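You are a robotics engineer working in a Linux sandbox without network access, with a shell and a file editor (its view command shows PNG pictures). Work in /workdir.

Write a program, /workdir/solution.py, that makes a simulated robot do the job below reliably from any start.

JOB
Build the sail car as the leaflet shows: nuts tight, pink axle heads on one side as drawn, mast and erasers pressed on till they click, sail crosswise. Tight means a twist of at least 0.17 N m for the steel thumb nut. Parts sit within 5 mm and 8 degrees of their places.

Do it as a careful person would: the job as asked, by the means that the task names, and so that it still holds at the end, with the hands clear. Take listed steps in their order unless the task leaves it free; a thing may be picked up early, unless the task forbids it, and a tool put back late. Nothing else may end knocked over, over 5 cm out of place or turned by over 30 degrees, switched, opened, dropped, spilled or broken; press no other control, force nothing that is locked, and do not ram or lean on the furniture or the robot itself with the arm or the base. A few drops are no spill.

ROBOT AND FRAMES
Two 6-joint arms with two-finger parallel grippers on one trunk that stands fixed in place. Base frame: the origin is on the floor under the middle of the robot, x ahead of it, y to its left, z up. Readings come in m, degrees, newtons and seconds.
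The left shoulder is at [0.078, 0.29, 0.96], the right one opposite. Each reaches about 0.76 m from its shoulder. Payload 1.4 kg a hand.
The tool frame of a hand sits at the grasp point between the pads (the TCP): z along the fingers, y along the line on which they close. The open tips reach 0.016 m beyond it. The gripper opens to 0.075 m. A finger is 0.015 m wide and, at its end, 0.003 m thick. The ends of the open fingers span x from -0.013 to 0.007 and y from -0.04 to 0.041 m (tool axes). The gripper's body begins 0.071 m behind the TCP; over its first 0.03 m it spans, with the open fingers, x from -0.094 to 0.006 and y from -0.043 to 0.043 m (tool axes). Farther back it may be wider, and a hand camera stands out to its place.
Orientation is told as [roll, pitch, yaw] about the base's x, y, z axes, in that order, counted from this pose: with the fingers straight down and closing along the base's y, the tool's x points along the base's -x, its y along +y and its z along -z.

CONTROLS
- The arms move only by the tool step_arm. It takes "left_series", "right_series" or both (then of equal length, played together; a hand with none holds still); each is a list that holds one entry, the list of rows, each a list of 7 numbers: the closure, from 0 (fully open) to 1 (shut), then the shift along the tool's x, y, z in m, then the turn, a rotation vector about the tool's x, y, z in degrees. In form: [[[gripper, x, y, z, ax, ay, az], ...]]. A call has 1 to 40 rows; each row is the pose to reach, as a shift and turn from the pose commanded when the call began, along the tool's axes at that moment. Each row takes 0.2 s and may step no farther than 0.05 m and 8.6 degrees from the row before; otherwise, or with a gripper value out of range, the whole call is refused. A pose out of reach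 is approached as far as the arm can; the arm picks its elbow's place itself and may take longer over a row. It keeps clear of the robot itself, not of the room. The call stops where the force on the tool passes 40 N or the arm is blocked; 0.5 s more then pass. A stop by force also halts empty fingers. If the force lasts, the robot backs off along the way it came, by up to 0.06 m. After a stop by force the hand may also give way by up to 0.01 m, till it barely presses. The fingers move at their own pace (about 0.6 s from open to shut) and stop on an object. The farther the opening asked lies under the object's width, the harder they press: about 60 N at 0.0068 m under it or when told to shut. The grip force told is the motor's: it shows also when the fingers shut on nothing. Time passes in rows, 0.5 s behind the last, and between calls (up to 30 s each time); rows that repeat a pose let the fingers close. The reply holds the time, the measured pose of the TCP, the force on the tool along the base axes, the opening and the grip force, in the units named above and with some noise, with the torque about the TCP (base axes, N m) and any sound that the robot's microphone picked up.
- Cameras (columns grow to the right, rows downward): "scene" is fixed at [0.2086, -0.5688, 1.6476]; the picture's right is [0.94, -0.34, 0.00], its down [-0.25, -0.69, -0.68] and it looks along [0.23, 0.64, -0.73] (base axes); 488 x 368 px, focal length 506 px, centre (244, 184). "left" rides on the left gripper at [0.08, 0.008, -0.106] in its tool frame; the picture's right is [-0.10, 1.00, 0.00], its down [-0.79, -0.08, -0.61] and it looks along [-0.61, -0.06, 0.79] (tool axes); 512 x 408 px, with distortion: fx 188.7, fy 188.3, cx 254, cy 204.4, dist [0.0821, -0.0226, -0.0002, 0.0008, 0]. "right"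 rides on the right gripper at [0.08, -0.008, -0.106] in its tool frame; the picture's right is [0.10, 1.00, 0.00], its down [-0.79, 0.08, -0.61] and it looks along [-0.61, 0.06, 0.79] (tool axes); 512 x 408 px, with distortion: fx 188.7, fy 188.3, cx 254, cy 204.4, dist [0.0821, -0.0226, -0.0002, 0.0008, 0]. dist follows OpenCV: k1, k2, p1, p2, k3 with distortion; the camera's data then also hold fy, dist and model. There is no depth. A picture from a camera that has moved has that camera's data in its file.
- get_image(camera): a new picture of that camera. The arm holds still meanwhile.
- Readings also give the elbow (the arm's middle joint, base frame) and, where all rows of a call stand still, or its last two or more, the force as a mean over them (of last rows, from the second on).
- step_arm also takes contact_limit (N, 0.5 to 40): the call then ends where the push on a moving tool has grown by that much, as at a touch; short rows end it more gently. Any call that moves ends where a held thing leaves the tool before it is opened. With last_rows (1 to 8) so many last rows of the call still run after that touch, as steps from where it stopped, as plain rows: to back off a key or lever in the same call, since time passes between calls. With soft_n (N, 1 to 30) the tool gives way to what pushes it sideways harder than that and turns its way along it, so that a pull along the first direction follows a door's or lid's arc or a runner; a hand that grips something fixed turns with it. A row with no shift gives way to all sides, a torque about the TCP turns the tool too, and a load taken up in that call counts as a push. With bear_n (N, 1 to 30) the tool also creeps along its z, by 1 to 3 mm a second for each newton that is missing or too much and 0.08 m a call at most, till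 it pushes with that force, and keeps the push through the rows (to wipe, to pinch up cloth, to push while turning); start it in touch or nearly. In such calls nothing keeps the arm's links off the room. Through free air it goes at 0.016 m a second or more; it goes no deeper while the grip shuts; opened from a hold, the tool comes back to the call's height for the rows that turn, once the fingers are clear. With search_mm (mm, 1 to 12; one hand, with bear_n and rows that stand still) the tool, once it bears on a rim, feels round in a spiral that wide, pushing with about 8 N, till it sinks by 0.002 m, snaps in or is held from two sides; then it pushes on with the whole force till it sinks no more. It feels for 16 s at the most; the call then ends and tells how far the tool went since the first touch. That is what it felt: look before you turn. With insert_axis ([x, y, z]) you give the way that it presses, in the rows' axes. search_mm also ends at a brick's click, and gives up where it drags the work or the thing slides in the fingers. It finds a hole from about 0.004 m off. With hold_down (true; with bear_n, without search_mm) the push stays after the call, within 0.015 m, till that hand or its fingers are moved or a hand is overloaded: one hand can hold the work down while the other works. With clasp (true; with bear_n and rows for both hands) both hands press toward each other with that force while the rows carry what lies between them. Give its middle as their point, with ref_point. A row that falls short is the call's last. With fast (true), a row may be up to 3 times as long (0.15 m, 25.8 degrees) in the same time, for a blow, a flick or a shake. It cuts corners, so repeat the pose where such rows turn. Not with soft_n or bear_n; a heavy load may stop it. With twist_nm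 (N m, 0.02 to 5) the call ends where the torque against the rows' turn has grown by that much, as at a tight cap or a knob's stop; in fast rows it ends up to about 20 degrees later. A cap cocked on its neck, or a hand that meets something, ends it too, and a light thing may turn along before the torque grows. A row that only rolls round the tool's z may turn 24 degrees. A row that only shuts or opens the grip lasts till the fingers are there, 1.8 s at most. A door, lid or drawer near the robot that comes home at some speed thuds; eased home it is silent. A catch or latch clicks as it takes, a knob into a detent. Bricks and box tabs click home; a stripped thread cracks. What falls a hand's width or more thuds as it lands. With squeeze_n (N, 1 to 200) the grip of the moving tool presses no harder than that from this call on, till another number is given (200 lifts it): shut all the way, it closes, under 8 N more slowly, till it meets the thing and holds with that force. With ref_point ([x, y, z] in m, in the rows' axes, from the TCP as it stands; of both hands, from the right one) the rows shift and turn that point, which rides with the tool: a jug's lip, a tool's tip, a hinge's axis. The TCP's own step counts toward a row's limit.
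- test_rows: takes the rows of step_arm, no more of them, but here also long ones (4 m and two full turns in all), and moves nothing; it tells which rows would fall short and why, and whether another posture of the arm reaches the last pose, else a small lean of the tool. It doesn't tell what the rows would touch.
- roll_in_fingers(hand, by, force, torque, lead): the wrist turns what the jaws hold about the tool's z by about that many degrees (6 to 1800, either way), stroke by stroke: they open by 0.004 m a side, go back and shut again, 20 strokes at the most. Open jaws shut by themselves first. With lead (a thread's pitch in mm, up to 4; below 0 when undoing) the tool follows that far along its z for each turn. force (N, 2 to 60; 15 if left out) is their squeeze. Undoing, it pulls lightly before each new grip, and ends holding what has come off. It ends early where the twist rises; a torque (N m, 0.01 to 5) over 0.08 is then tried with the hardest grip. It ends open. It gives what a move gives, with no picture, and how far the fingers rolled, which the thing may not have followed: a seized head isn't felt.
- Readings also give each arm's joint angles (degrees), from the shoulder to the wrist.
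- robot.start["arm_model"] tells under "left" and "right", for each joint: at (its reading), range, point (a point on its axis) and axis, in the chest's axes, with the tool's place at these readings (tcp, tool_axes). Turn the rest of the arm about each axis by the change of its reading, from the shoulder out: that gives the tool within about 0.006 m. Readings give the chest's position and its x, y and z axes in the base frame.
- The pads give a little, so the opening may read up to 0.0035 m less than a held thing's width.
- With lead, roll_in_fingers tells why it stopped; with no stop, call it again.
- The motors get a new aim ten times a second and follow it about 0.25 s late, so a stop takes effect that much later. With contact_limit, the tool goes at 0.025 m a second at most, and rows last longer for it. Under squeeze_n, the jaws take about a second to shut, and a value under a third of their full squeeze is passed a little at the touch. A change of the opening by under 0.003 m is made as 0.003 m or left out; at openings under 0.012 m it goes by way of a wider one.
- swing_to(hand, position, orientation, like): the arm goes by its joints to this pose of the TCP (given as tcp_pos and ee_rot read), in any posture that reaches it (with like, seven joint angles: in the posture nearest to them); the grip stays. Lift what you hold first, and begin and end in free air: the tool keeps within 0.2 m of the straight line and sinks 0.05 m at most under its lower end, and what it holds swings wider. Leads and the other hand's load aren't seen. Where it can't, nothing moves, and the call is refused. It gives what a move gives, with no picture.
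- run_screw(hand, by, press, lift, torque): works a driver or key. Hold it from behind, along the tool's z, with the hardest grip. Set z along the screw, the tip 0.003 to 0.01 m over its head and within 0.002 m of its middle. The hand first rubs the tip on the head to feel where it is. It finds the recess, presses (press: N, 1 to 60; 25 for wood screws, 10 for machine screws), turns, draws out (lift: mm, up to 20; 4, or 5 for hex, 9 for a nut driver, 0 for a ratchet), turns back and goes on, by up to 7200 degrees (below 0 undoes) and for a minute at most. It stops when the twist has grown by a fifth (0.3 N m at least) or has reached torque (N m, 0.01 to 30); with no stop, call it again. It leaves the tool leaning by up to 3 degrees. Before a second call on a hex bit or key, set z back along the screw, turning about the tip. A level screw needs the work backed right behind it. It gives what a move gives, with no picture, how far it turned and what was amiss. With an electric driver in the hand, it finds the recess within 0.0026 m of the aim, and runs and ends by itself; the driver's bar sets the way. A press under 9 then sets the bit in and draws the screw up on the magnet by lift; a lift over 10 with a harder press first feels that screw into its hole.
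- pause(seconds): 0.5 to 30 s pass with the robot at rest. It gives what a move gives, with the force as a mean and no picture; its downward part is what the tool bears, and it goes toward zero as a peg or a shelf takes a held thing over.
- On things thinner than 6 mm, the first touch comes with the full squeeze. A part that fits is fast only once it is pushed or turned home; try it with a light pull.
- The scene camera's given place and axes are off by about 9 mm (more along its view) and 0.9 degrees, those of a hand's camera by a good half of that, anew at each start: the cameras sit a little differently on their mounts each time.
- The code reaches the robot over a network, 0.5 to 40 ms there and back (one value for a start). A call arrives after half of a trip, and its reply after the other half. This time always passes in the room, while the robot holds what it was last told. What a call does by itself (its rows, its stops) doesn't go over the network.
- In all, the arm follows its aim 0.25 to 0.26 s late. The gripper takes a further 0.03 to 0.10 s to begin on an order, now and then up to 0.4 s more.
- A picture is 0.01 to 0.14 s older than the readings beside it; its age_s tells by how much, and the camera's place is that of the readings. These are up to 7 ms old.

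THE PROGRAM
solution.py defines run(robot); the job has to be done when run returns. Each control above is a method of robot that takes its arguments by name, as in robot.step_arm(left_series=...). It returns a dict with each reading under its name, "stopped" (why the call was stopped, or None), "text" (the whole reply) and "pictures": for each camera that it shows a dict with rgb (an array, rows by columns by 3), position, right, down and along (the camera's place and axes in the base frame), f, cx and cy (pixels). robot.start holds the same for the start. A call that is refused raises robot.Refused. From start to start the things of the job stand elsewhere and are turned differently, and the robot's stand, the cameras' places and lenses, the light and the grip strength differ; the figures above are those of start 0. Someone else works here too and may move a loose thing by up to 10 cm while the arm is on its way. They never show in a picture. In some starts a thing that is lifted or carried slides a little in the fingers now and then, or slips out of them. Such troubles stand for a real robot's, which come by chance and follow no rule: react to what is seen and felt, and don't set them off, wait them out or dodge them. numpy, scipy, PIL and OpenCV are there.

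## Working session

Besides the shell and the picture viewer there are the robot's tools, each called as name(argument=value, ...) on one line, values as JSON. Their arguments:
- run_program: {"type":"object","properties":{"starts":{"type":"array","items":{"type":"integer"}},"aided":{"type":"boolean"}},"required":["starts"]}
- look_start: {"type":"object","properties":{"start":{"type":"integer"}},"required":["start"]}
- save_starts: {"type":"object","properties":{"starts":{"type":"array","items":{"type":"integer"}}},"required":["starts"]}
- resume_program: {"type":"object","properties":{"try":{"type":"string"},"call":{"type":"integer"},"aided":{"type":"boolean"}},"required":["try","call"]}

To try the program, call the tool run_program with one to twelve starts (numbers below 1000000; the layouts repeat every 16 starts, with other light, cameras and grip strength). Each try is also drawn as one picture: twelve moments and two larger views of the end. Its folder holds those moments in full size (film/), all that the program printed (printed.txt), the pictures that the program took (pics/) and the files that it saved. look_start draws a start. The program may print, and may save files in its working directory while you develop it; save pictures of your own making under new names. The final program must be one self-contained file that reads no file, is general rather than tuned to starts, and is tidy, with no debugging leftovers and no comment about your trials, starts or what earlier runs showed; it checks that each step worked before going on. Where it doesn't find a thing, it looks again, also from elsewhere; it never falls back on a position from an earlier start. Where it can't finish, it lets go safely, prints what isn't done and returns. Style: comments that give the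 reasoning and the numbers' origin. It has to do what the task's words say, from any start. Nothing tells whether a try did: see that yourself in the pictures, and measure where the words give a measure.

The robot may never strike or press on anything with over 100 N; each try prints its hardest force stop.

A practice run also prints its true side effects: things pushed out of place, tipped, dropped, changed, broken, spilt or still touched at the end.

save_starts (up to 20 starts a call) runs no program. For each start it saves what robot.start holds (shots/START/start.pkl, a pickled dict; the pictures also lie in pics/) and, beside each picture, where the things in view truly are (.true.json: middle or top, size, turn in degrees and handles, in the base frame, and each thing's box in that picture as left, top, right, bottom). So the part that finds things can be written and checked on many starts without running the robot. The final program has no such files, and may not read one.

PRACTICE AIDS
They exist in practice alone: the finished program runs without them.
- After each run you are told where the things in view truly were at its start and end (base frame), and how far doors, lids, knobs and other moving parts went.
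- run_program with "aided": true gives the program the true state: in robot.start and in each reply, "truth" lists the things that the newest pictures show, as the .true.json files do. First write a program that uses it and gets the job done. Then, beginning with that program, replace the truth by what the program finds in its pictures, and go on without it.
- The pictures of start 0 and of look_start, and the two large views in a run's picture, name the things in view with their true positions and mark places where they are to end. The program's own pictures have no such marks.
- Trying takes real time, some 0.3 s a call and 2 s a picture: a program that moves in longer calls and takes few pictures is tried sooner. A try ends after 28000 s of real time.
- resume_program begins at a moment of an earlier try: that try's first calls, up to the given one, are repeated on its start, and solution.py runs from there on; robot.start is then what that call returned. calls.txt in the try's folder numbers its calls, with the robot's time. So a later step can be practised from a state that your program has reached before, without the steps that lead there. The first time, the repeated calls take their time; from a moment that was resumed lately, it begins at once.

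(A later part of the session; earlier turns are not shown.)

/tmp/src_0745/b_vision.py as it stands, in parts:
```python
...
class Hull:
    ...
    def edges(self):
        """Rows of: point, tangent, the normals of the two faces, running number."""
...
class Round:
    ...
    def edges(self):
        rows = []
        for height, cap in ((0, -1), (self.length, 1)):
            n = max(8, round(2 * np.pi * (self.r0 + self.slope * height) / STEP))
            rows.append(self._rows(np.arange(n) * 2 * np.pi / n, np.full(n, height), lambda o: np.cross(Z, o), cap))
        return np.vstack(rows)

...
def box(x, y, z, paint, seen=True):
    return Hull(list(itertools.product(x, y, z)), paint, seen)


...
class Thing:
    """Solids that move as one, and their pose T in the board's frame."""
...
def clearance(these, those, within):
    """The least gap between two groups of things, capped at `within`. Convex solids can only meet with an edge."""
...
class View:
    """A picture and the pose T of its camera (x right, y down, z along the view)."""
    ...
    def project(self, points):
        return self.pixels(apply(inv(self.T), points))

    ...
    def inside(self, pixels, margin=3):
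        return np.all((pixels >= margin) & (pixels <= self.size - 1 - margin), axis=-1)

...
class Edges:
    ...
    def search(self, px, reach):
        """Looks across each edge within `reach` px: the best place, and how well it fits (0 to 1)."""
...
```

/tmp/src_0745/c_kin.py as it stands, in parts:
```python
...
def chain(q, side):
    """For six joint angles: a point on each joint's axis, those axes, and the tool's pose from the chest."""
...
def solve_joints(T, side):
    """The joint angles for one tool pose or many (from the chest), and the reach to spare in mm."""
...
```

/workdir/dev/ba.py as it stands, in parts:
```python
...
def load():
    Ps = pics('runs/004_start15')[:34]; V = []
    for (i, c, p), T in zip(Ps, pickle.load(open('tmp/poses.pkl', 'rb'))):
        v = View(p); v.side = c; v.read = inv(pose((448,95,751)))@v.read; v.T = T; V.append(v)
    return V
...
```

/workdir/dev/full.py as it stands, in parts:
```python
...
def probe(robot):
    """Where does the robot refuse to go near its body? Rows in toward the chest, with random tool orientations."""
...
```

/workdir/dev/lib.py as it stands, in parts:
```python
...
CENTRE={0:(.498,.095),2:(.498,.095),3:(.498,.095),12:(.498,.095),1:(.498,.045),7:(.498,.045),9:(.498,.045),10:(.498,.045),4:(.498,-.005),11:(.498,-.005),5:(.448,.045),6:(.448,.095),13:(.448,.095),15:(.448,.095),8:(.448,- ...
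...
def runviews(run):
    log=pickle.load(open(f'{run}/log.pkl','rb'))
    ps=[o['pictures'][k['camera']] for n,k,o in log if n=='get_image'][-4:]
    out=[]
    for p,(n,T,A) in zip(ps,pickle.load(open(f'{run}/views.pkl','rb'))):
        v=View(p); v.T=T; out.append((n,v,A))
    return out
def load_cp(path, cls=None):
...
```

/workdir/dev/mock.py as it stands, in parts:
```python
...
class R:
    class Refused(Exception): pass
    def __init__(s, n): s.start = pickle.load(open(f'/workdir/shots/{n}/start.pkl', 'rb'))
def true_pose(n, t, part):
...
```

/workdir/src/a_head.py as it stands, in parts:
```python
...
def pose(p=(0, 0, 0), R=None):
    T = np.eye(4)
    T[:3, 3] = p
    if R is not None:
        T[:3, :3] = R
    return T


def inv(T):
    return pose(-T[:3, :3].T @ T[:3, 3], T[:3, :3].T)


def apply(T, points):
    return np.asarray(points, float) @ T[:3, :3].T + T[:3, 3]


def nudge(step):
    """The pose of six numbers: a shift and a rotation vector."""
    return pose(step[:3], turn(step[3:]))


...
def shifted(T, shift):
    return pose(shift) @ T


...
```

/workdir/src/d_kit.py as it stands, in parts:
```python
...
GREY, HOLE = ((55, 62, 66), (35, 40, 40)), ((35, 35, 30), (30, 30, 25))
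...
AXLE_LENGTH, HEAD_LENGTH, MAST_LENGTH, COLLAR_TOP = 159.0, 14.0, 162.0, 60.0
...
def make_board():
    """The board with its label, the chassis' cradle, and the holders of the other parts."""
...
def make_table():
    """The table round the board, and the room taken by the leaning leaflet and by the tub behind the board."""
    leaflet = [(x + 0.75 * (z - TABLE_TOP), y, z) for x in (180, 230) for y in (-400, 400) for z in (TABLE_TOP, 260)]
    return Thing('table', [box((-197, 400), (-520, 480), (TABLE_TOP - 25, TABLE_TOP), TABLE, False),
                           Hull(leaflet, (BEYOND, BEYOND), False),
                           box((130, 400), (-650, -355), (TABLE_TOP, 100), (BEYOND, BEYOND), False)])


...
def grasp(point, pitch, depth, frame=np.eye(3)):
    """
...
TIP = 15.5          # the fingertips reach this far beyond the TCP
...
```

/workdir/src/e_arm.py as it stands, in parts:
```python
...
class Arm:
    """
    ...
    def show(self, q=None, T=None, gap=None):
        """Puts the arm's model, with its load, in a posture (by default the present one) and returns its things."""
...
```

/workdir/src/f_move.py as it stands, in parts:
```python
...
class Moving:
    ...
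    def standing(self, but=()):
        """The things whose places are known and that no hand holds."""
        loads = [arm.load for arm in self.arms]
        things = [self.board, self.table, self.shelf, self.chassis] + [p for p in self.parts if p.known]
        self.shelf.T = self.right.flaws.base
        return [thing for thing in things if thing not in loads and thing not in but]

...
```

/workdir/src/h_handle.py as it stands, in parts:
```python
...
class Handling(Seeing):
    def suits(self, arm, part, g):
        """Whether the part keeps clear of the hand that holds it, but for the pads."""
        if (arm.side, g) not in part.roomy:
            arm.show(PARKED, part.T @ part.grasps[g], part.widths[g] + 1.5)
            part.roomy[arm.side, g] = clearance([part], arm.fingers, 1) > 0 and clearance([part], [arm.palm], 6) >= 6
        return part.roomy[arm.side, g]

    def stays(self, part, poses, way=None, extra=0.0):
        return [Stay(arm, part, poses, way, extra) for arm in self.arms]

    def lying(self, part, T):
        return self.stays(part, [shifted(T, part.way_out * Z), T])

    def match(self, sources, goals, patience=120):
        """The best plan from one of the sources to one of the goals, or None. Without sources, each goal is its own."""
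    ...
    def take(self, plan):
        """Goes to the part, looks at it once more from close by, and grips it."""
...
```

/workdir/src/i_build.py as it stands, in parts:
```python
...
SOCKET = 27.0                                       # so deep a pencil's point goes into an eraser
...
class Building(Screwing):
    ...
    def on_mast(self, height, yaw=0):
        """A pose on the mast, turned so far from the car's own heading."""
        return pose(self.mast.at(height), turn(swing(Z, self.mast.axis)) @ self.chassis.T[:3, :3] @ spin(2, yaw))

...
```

View /workdir/tmp/a.png

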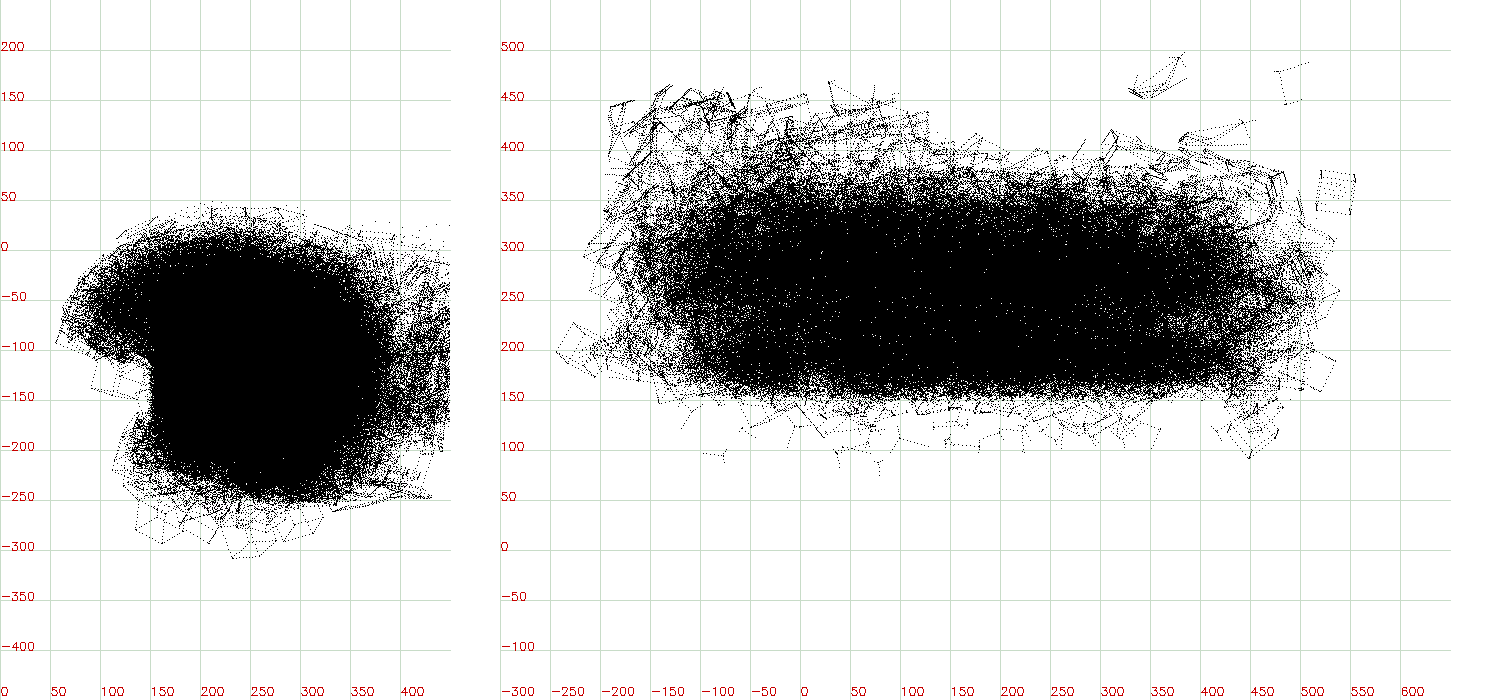

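```bash
cd /workdir; cat > dev/t27.py <<'E'
exec(open('/workdir/dev/lib.py').read())
edge, free, Q = pickle.load(open('tmp/edge.pkl', 'rb'))
start = pickle.load(open('shots/3/start.pkl', 'rb')); arms = {1: Arm('left', start), -1: Arm('right', start)}
for a in arms.values(): a.flaws.chest = np.eye(4)
for x, z0, z1 in ((150, -160, -110), (150, -170, -105), (153, -175, -100)):
    shelf = Thing('s', [box((-90, x), (-430, 430), (z0, z1), GREY, False)])
    G = np.array([[clearance([t], [shelf], 80) for t in arms[s].show(q, None, 75)] for s, q in Q])
    d = G.min(1); print(x, z0, z1, np.percentile(d, [0, 5, 25, 50, 75, 90, 95, 98, 100]), np.bincount(G.argmin(1)))
for i in np.argsort(-d)[:12]:
    s, q = Q[i]; T = chain(q, s)[2]; print(s, q.round(), T[:3, 3].round(), G[i].round(), 'z', T[:3, 2].round(2))
E
timeout 500 python dev/t27.py
```

```text
150 -160 -110 [-6.42 -1.37  2.39  6.26 13.   18.59 22.02 24.75 33.73] [286  63  65   4  21  30]
150 -170 -105 [-11.42  -3.5    0.76   5.21  12.33  18.23  21.06  24.7   31.65] [292  60  56   2  29  30]
153 -175 -100 [-15.42  -7.63  -2.53   1.84   9.68  14.71  18.43  21.69  28.02] [290  61  56   2  29  31]
1 [ 34.  -7. 149.  30. 106.  12.] [ 230.  232. -133.] [33. 28. 57. 80. 80. 70.] z [ 0.28  0.15 -0.95]
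1 [ 38.  31. 129.  37.  77. -74.] [ 229.  173. -215.] [29. 28. 72. 80. 72. 59.] z [-0.37  0.01 -0.93]
1 [ 22.  -6. 149.  32. 120.  21.] [ 238.  302. -126.] [27. 61. 57. 80. 80. 77.] z [ 0.25  0.44 -0.86]
-1 [  9.  12. 149.  31. 115. -99.] [ 249. -381. -159.] [24. 79. 26. 80. 60. 52.] z [-0.12 -0.44 -0.89]
-1 [ 30.  -1. 148.  39. 110. -70.] [ 248. -302. -122.] [23. 80. 23. 80. 80. 62.] z [ 0.09 -0.35 -0.93]
1 [ 50.  54. 130. -75.  26. -57.] [ 240. -122. -175.] [26. 23. 63. 48. 28. 65.] z [-0.42 -0.9  -0.14]
1 [-31.  16. 141.  34.  99.  82.] [ 236.  388. -187.] [23. 80. 23. 80. 66. 60.] z [-0.23  0.05 -0.97]
1 [-30.  23. 137.  43.  83.  70.] [ 230.  326. -177.] [23. 80. 24. 80. 69. 54.] z [-0.27 -0.3  -0.92]
-1 [   5.   11.  153.   20.   63. -103.] [ 244. -247. -201.] [24. 80. 22. 80. 55. 50.] z [-0.1   0.44 -0.89]
-1 [-37.   9. 144.  32.  86.  73.] [ 249. -373. -165.] [22. 22. 80. 80. 70. 56.] z [-0.02  0.11 -0.99]
1 [ -3.  20. 147.  30.  83.  91.] [ 218.  243. -201.] [31. 80. 22. 80. 56. 51.] z [-0.29 -0.14 -0.95]
-1 [ 54.  32. 135. -32.  50. -44.] [ 235.   79. -180.] [24. 80. 22. 54. 55. 48.] z [-0.19  0.82 -0.54]
```

```bash
cd /workdir; cat > dev/t28.py <<'E'
exec(open('/workdir/dev/bench.py').read())
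import re
P = pickle.load(open('runs/020_start35/probe.pkl', 'rb')); log = pickle.load(open('runs/020_start35/log.pkl', 'rb'))
arms = {1: Arm('left', log[0][2]), -1: Arm('right', log[0][2])}
for side, aims, text in P:
    m = re.search(r'\(row (\d+): ([^;]*); short by ([\d.]+) m', text)
    if m and 'other' in m[2]:
        k = int(m[1]) - 1; step = np.linalg.norm(chain(aims[k], side)[2][:3, 3] - chain(aims[k - 1], side)[2][:3, 3])
        f = np.clip(1 - 1000 * float(m[3]) / step, 0, 1); q = aims[k - 1] + f * (aims[k] - aims[k - 1])
        A, B = arms[side].show(q, None, 75), arms[-side].show()
        G = np.array([[clearance([a], [b], 90) for b in B] for a in A]); print(k, round(G.min()), np.unravel_index(G.argmin(), G.shape), end=' | ')
print()
log = pickle.load(open('runs/020_start40/log.pkl', 'rb')); c = load_cp('runs/020_start40/cp_10.pkl')
for n in (305, 306):
    for a in c.arms: a.take(log[n - 1][2])
    for r in range(len(log[n][1]['left_series'][0]) // 2):
        T = {}
        for a in c.arms:
            row = log[n][1][a.name + '_series'][0][r]; T[a] = chain(a.q, a.side)[2] @ nudge(np.r_[1000 * np.array(row[1:4]), row[4:]])
        S = [a.show(solve_joints(T[a], a.side)[0] - a.flaws.x[:6] * 1.0, None, 16) for a in c.arms]
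        G = np.array([[clearance([a], [b], 150) for b in S[1]] for a in S[0]])
        print(n, r + 1, 'tips', np.linalg.norm(apply(T[c.left], TIP * Z) - apply(T[c.right], TIP * Z)).round(), 'gap', round(G.min()), np.unravel_index(G.argmin(), G.shape), [np.round(1000 * np.linalg.norm(log[n][1][a.name + '_series'][0][r][1:4])) for a in c.arms])
print(log[306][2]['time_s'] - log[305][2]['time_s'], log[306][2]['stopped'])
E
timeout 500 python dev/t28.py 2>&1 | sed 's/np.int64//g; s/np.float64//g'
```

```text
7 26 ((5), (1)) | 11 42 ((5), (1)) | 13 28 ((3), (1)) | 7 28 ((5), (1)) | 7 42 ((3), (1)) | 7 23 ((3), (1)) | 13 37 ((3), (1)) | 10 42 ((4), (1)) | 12 39 ((3), (1)) | 8 9 ((3), (1)) | 6 34 ((5), (1)) | 7 35 ((5), (1)) | 7 38 ((5), (1)) | 10 23 ((3), (1)) | 11 25 ((3), (1)) | 10 18 ((3), (1)) | 7 6 ((3), (1)) | 7 12 ((3), (1)) | 7 22 ((3), (1)) | 
305 1 tips 103.0 gap 15 ((2), (1)) [(13.0), (22.0)]
305 2 tips 61.0 gap -4 ((2), (0)) [(35.0), (44.0)]
305 3 tips 22.0 gap -15 ((1), (0)) [(58.0), (66.0)]
305 4 tips 23.0 gap -16 ((2), (0)) [(80.0), (89.0)]
305 5 tips 60.0 gap -24 ((2), (0)) [(102.0), (112.0)]
305 6 tips 60.0 gap -24 ((2), (0)) [(102.0), (112.0)]
305 7 tips 60.0 gap -24 ((2), (0)) [(102.0), (112.0)]
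305 8 tips 60.0 gap -24 ((2), (0)) [(102.0), (112.0)]
306 1 tips 100.0 gap 13 ((2), (2)) [(15.0), (18.0)]
306 2 tips 62.0 gap -4 ((2), (0)) [(36.0), (39.0)]
306 3 tips 24.0 gap -15 ((2), (0)) [(56.0), (61.0)]
306 4 tips 17.0 gap -16 ((2), (0)) [(76.0), (82.0)]
306 5 tips 52.0 gap -24 ((2), (0)) [(96.0), (104.0)]
306 6 tips 87.0 gap -24 ((0), (2)) [(116.0), (126.0)]
306 7 tips 121.0 gap -26 ((0), (5)) [(135.0), (148.0)]
306 8 tips 121.0 gap -26 ((0), (5)) [(135.0), (148.0)]
306 9 tips 121.0 gap -26 ((0), (5)) [(135.0), (148.0)]
306 10 tips 121.0 gap -26 ((0), (5)) [(135.0), (148.0)]
1.6999999999999886 None
```

```bash
cd /workdir; rm tmp/cases.pkl; cp -r src /tmp/src_0830; cat > dev/t29.py <<'E'
exec(open('/workdir/dev/lib.py').read())
for run, cp in (('020_start34', 15), ('020_start45', 14), ('020_start44', 14), ('020_start38', 15), ('020_start43', 13)):
    f = sorted(glob.glob(f'runs/{run}/cp_*.pkl'), key=lambda f: int(f.split('_')[-1][:-4]))
    f = [x for x in f if int(x.split('_')[-1][:-4]) <= 15][-1]; c = load_cp(f)
    print(f, 'cap', c.cap.centre, c.cap.axis, 'flaws', c.left.flaws.x[:6], c.right.flaws.x[:6])
    if '43' in run:
        part = c.sail; goals = []
        for yaw in range(-60, 61, 20): goals += c.stays(part, [c.on_mast(MAST_LENGTH + 12, yaw), c.on_mast(COLLAR_TOP, yaw)])
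        for up in (12, 6, 3):
            print(up, [min(g.cost.min() for g in c.stays(part, [c.on_mast(MAST_LENGTH + up, yaw)])).round(1) for yaw in range(-60, 61, 20)])
    else:
        part = c.cap; top = c.on_mast(MAST_LENGTH - SOCKET); goals = c.stays(part, [shifted(top, (SOCKET + 12) * Z), top], -Z)
    print('  goal min', [g.cost.min().round(1) for g in goals], 'n grasps', [np.isfinite(g.cost.min(0)).sum() for g in goals])
    p = c.match(None, goals); print('  own', p and (p.cost, p.arm.name, (p.places[-1] @ p.grasp)[:3, 2], p.grasp[:3, 2]))
    src = c.lying(part, part.T); p = c.match(None, src); print('  src', p and (p.cost, p.arm.name))
    if '43' not in run:
        for g in goals: print('  ', g.arm.name, [(round(float(np.degrees(np.arctan2(part.grasps[i][0, 2], -part.grasps[i][2, 2])))), round(float(g.cost[:, i].min()), 1), round(float(min(s.cost[:, i].min() for s in src if s.arm is g.arm)), 1)) for i in range(3, len(part.grasps), 4) if np.isfinite(g.cost[:, i].min())])
E
timeout 500 python dev/t29.py 2>&1 | sed 's/np.int64//g; s/np.float64//g'
```

```text
runs/020_start34/cp_15.pkl cap [ 53.28 -78.32   8.34] [ 0.41  0.91 -0.  ] flaws [ 0.33 -1.06  1.52 -0.06  0.07 -4.57] [ 0.07 -1.04  0.42  0.03 -0.51  5.15]
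  goal min [(2.0), (5.0)] n grasps [(32), (20)]
  own ((4.25235707020667), 'left', array([ 0.6 , -0.23, -0.77]), array([ 0.64,  0.  , -0.77]))
  src None
   left [(-60, 11.5, inf), (-50, 11.1, inf), (40, 2.1, inf), (50, 3.3, inf), (60, 4.9, inf), (70, 6.4, inf), (80, 7.7, inf), (90, 8.6, inf)]
   right [(60, 5.1, inf), (70, 6.4, inf), (80, 7.7, inf), (90, 8.6, inf), (100, 9.4, inf)]
runs/020_start45/cp_15.pkl cap [163.39 -27.93   2.93] [-0.93  0.16  0.34] flaws [-0.21 -0.17  0.28  0.07  0.08 -1.73] [-0.1  -1.46  0.43 -4.13  0.28  1.24]
  goal min [(1.8), (4.7)] n grasps [(44), (24)]
  own ((3.589680755241113), 'left', array([ 0.59, -0.23, -0.77]), array([ 0.64,  0.  , -0.77]))
  src None
   left [(-80, 12.8, inf), (-70, 11.2, inf), (-60, 10.6, inf), (-50, 9.0, inf), (-40, 7.8, inf), (40, 1.8, inf), (50, 3.2, inf), (60, 4.8, inf), (70, 6.3, inf), (80, 7.7, inf), (90, 8.9, inf)]
   right [(50, 5.2, inf), (60, 4.9, inf), (70, 6.4, inf), (80, 7.7, inf), (90, 8.6, inf), (100, 9.4, inf)]
runs/020_start44/cp_14.pkl cap [  84.09 -147.94    8.37] [-0.01  1.   -0.  ] flaws [-0.51 -0.54  0.12  0.16 -0.06  0.54] [-0.24 -0.84  0.54 -1.14 -0.98  3.23]
  goal min [(2.1), (5.3)] n grasps [(36), (24)]
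  own ((4.548803026476875), 'left', array([ 0.59, -0.22, -0.78]), array([ 0.64,  0.  , -0.77]))
  src ((3.860183481540955), 'right')
   left [(-60, 12.8, inf), (-50, 12.5, inf), (40, 2.3, inf), (50, 3.1, inf), (60, 4.7, inf), (70, 6.3, inf), (80, 7.6, inf), (90, 8.6, inf), (100, 11.8, inf)]
   right [(60, 5.4, inf), (70, 6.4, inf), (80, 7.7, inf), (90, 8.6, inf), (100, 9.3, inf), (110, 12.5, inf)]
runs/020_start38/cp_15.pkl cap [ 74.97 119.63   8.35] [ 0.94  0.35 -0.  ] flaws [-0.61 -0.22  0.53  1.24 -0.24  2.54] [ 0.28 -0.97  0.99  1.02  2.22 -2.71]
  goal min [(1.9), (3.4)] n grasps [(44), (24)]
  own ((3.7248945095637844), 'left', array([ 0.6 , -0.23, -0.77]), array([ 0.64,  0.  , -0.77]))
  src ((0.448879710238777), 'left')
   left [(-80, 12.3, inf), (-70, 10.8, inf), (-60, 10.2, inf), (-50, 9.5, inf), (-40, 8.2, inf), (40, 1.9, inf), (50, 3.3, inf), (60, 4.9, inf), (70, 6.4, inf), (80, 7.7, inf), (90, 9.1, 1.2)]
   right [(50, 3.4, inf), (60, 4.9, inf), (70, 6.5, inf), (80, 7.8, inf), (90, 8.7, inf), (100, 10.6, inf)]
runs/020_start43/cp_13.pkl cap [ 23.67 -65.79   8.31] [ 0.99 -0.14 -0.  ] flaws [-0.61 -1.2   0.06  1.2  -1.87  2.14] [ 0.54 -0.94  0.51 -1.36  2.2   0.01]
12 [(0.0), (0.0), (0.2), (0.5), (0.1), (0.0), (0.0)]
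6 [(0.0), (0.0), (0.1), (0.5), (0.1), (0.0), (0.0)]
3 [(0.0), (0.0), (0.1), (0.5), (0.1), (0.0), (0.0)]
  goal min [(0.5), (0.0), (2.2), (0.0), (1.8), (0.1), (0.5), (0.6), (0.1), (2.9), (0.0), (1.4), (0.0), (0.4)] n grasps [(38), (100), (8), (93), (8), (71), (37), (34), (74), (6), (94), (8), (98), (38)]
  own ((0.0006863180531609924), 'left', array([ 0.81, -0.48, -0.34]), array([ 0.  ,  0.94, -0.34]))
  src None
```

```bash
cd /workdir; cat > dev/t29.py <<'E'
exec(open('/workdir/dev/lib.py').read())
c = load_cp('runs/020_start43/cp_13.pkl'); part = c.sail; print(part.T, part.known, part.sure, part.stored)
src = c.lying(part, part.T); print([s.cost.min() for s in src], [np.isfinite(s.cost).sum() for s in src])
s = src[1]
for i in np.argsort(s.cost, axis=None)[:400:40]:
    like, g = np.unravel_index(i, s.cost.shape); T = s.tools[1, like, g]
    c.right.show(s.q[1, like, g], T, 22)
    print(s.cost[like, g].round(1), T[:3, 2], c.suits(c.right, part, g), end=' '); c.right.show(s.q[1, like, g], T, 22)
    print([(t.name, round(clearance(c.right.things, [t], 20))) for t in c.standing([part]) if clearance(c.right.things, [t], 20) < 20])
for p in c.parts: print(p.name, p.centre, p.known)
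E
timeout 500 python dev/t29.py 2>&1 | sed 's/np.int64//g; s/np.float64//g'; grep -n "hunt" runs/020_start43/dbg.txt | cut -c1-150
```

```text
[[   1.    0.    0.  120.]
 [   0.    1.    0. -275.]
 [   0.    0.    1.    0.]
 [   0.    0.    0.    1.]] True True True
[(inf), (2.907071417471609)] [(0), (18)]
2.9 [ 0.32  0.88 -0.34] False [('table', -7)]
inf [-0.17 -0.98 -0.09] False [('board', -5), ('table', -12)]
inf [ 0.17 -0.97  0.17] False [('board', -18), ('table', -12), ('wheel', -12), ('hub eraser', -2)]
inf [ 0.11 -0.63 -0.77] False []
inf [-0.14 -0.4  -0.91] False []
inf [-0.   -0.26 -0.97] True []
inf [ 0.03 -0.08 -1.  ] False []
inf [-0.11  0.63 -0.77] True [('table', -19)]
inf [ 0.28  0.77 -0.57] False [('table', 1)]
inf [ 0.    0.87 -0.5 ] True [('table', -15)]
deck [-0.04 -0.42 36.26] True
nut [-27.71   0.67  46.86] True
nut [28.11 -0.19 47.03] True
wheel [  0.  190.   25.5] True
wheel [  0.  270.   25.5] True
wheel [ -25.  -190.    25.5] True
wheel [ -25.  -270.    25.5] True
axle [-120.   239.    17.1] True
axle [120.  239.   17.1] True
hub eraser [  50.   -190.28    8.3 ] True
hub eraser [  50.   -270.28    8.3 ] True
mast [102.39  -1.73  98.56] True
sail [ 120.  -275.    37.5] True
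mast eraser [ 23.67 -65.79   8.31] True
3:#4 t3 c3 hunt mast eraser False 0.58
4:#4 t3 c4 hunt nut True 0.81 [-136.3   24.9    7. ] [0. 0. 1.] False
5:#4 t3 c5 hunt nut True 0.79 [-125.4 -114.9    7. ] [0. 0. 1.] False
7:#6 t10 c7 hunt mast eraser True 0.78 [ 18.2 -64.9   8.3] [-1.    0.06  0.  ] False
12:#10 t15 c9 hunt nut True 0.81 [-136.2   25.1    7.1] [0. 0. 1.] True
14:#13 t22 c10 hunt nut True 0.72 [-125.3 -114.7    7.1] [-0.01 -0.06  1.  ] False
16:#15 t26 c12 hunt mast eraser True 0.85 [ 23.7 -65.8   8.3] [ 0.99 -0.14 -0.  ] True
```

```bash
cd /workdir; cat > dev/t30.py <<'E'
exec(open('/workdir/dev/lib.py').read())
ims = []
for n in (4, 11, 0, 7, 8, 14):
    st = pickle.load(open(f'shots/{n}/start.pkl', 'rb')); v = View(st['pictures']['scene']); v.T = inv(pose(np.r_[CENTRE[n], .751] * 1000)) @ v.T
    im = cv2.resize(v.rgb.astype(np.uint8), None, fx=2, fy=2, interpolation=cv2.INTER_CUBIC)
    for t in (make_table(), make_board()):
        for s in t.solids[-1:] if t.name == 'table' else t.solids[:1]:
            for p in v.project(s.edges()[::6, :3]):
                if v.inside(p): cv2.circle(im, tuple(np.rint(2 * p + 0.5).astype(int)), 1, (255, 0, 0), -1)
    ims.append(im[236:, 476:, ::-1])
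cv2.imwrite('tmp/a.png', np.vstack([np.hstack(ims[:3]), np.hstack(ims[3:])]))
E
timeout 100 python dev/t30.py
```

```text
(no output)
```

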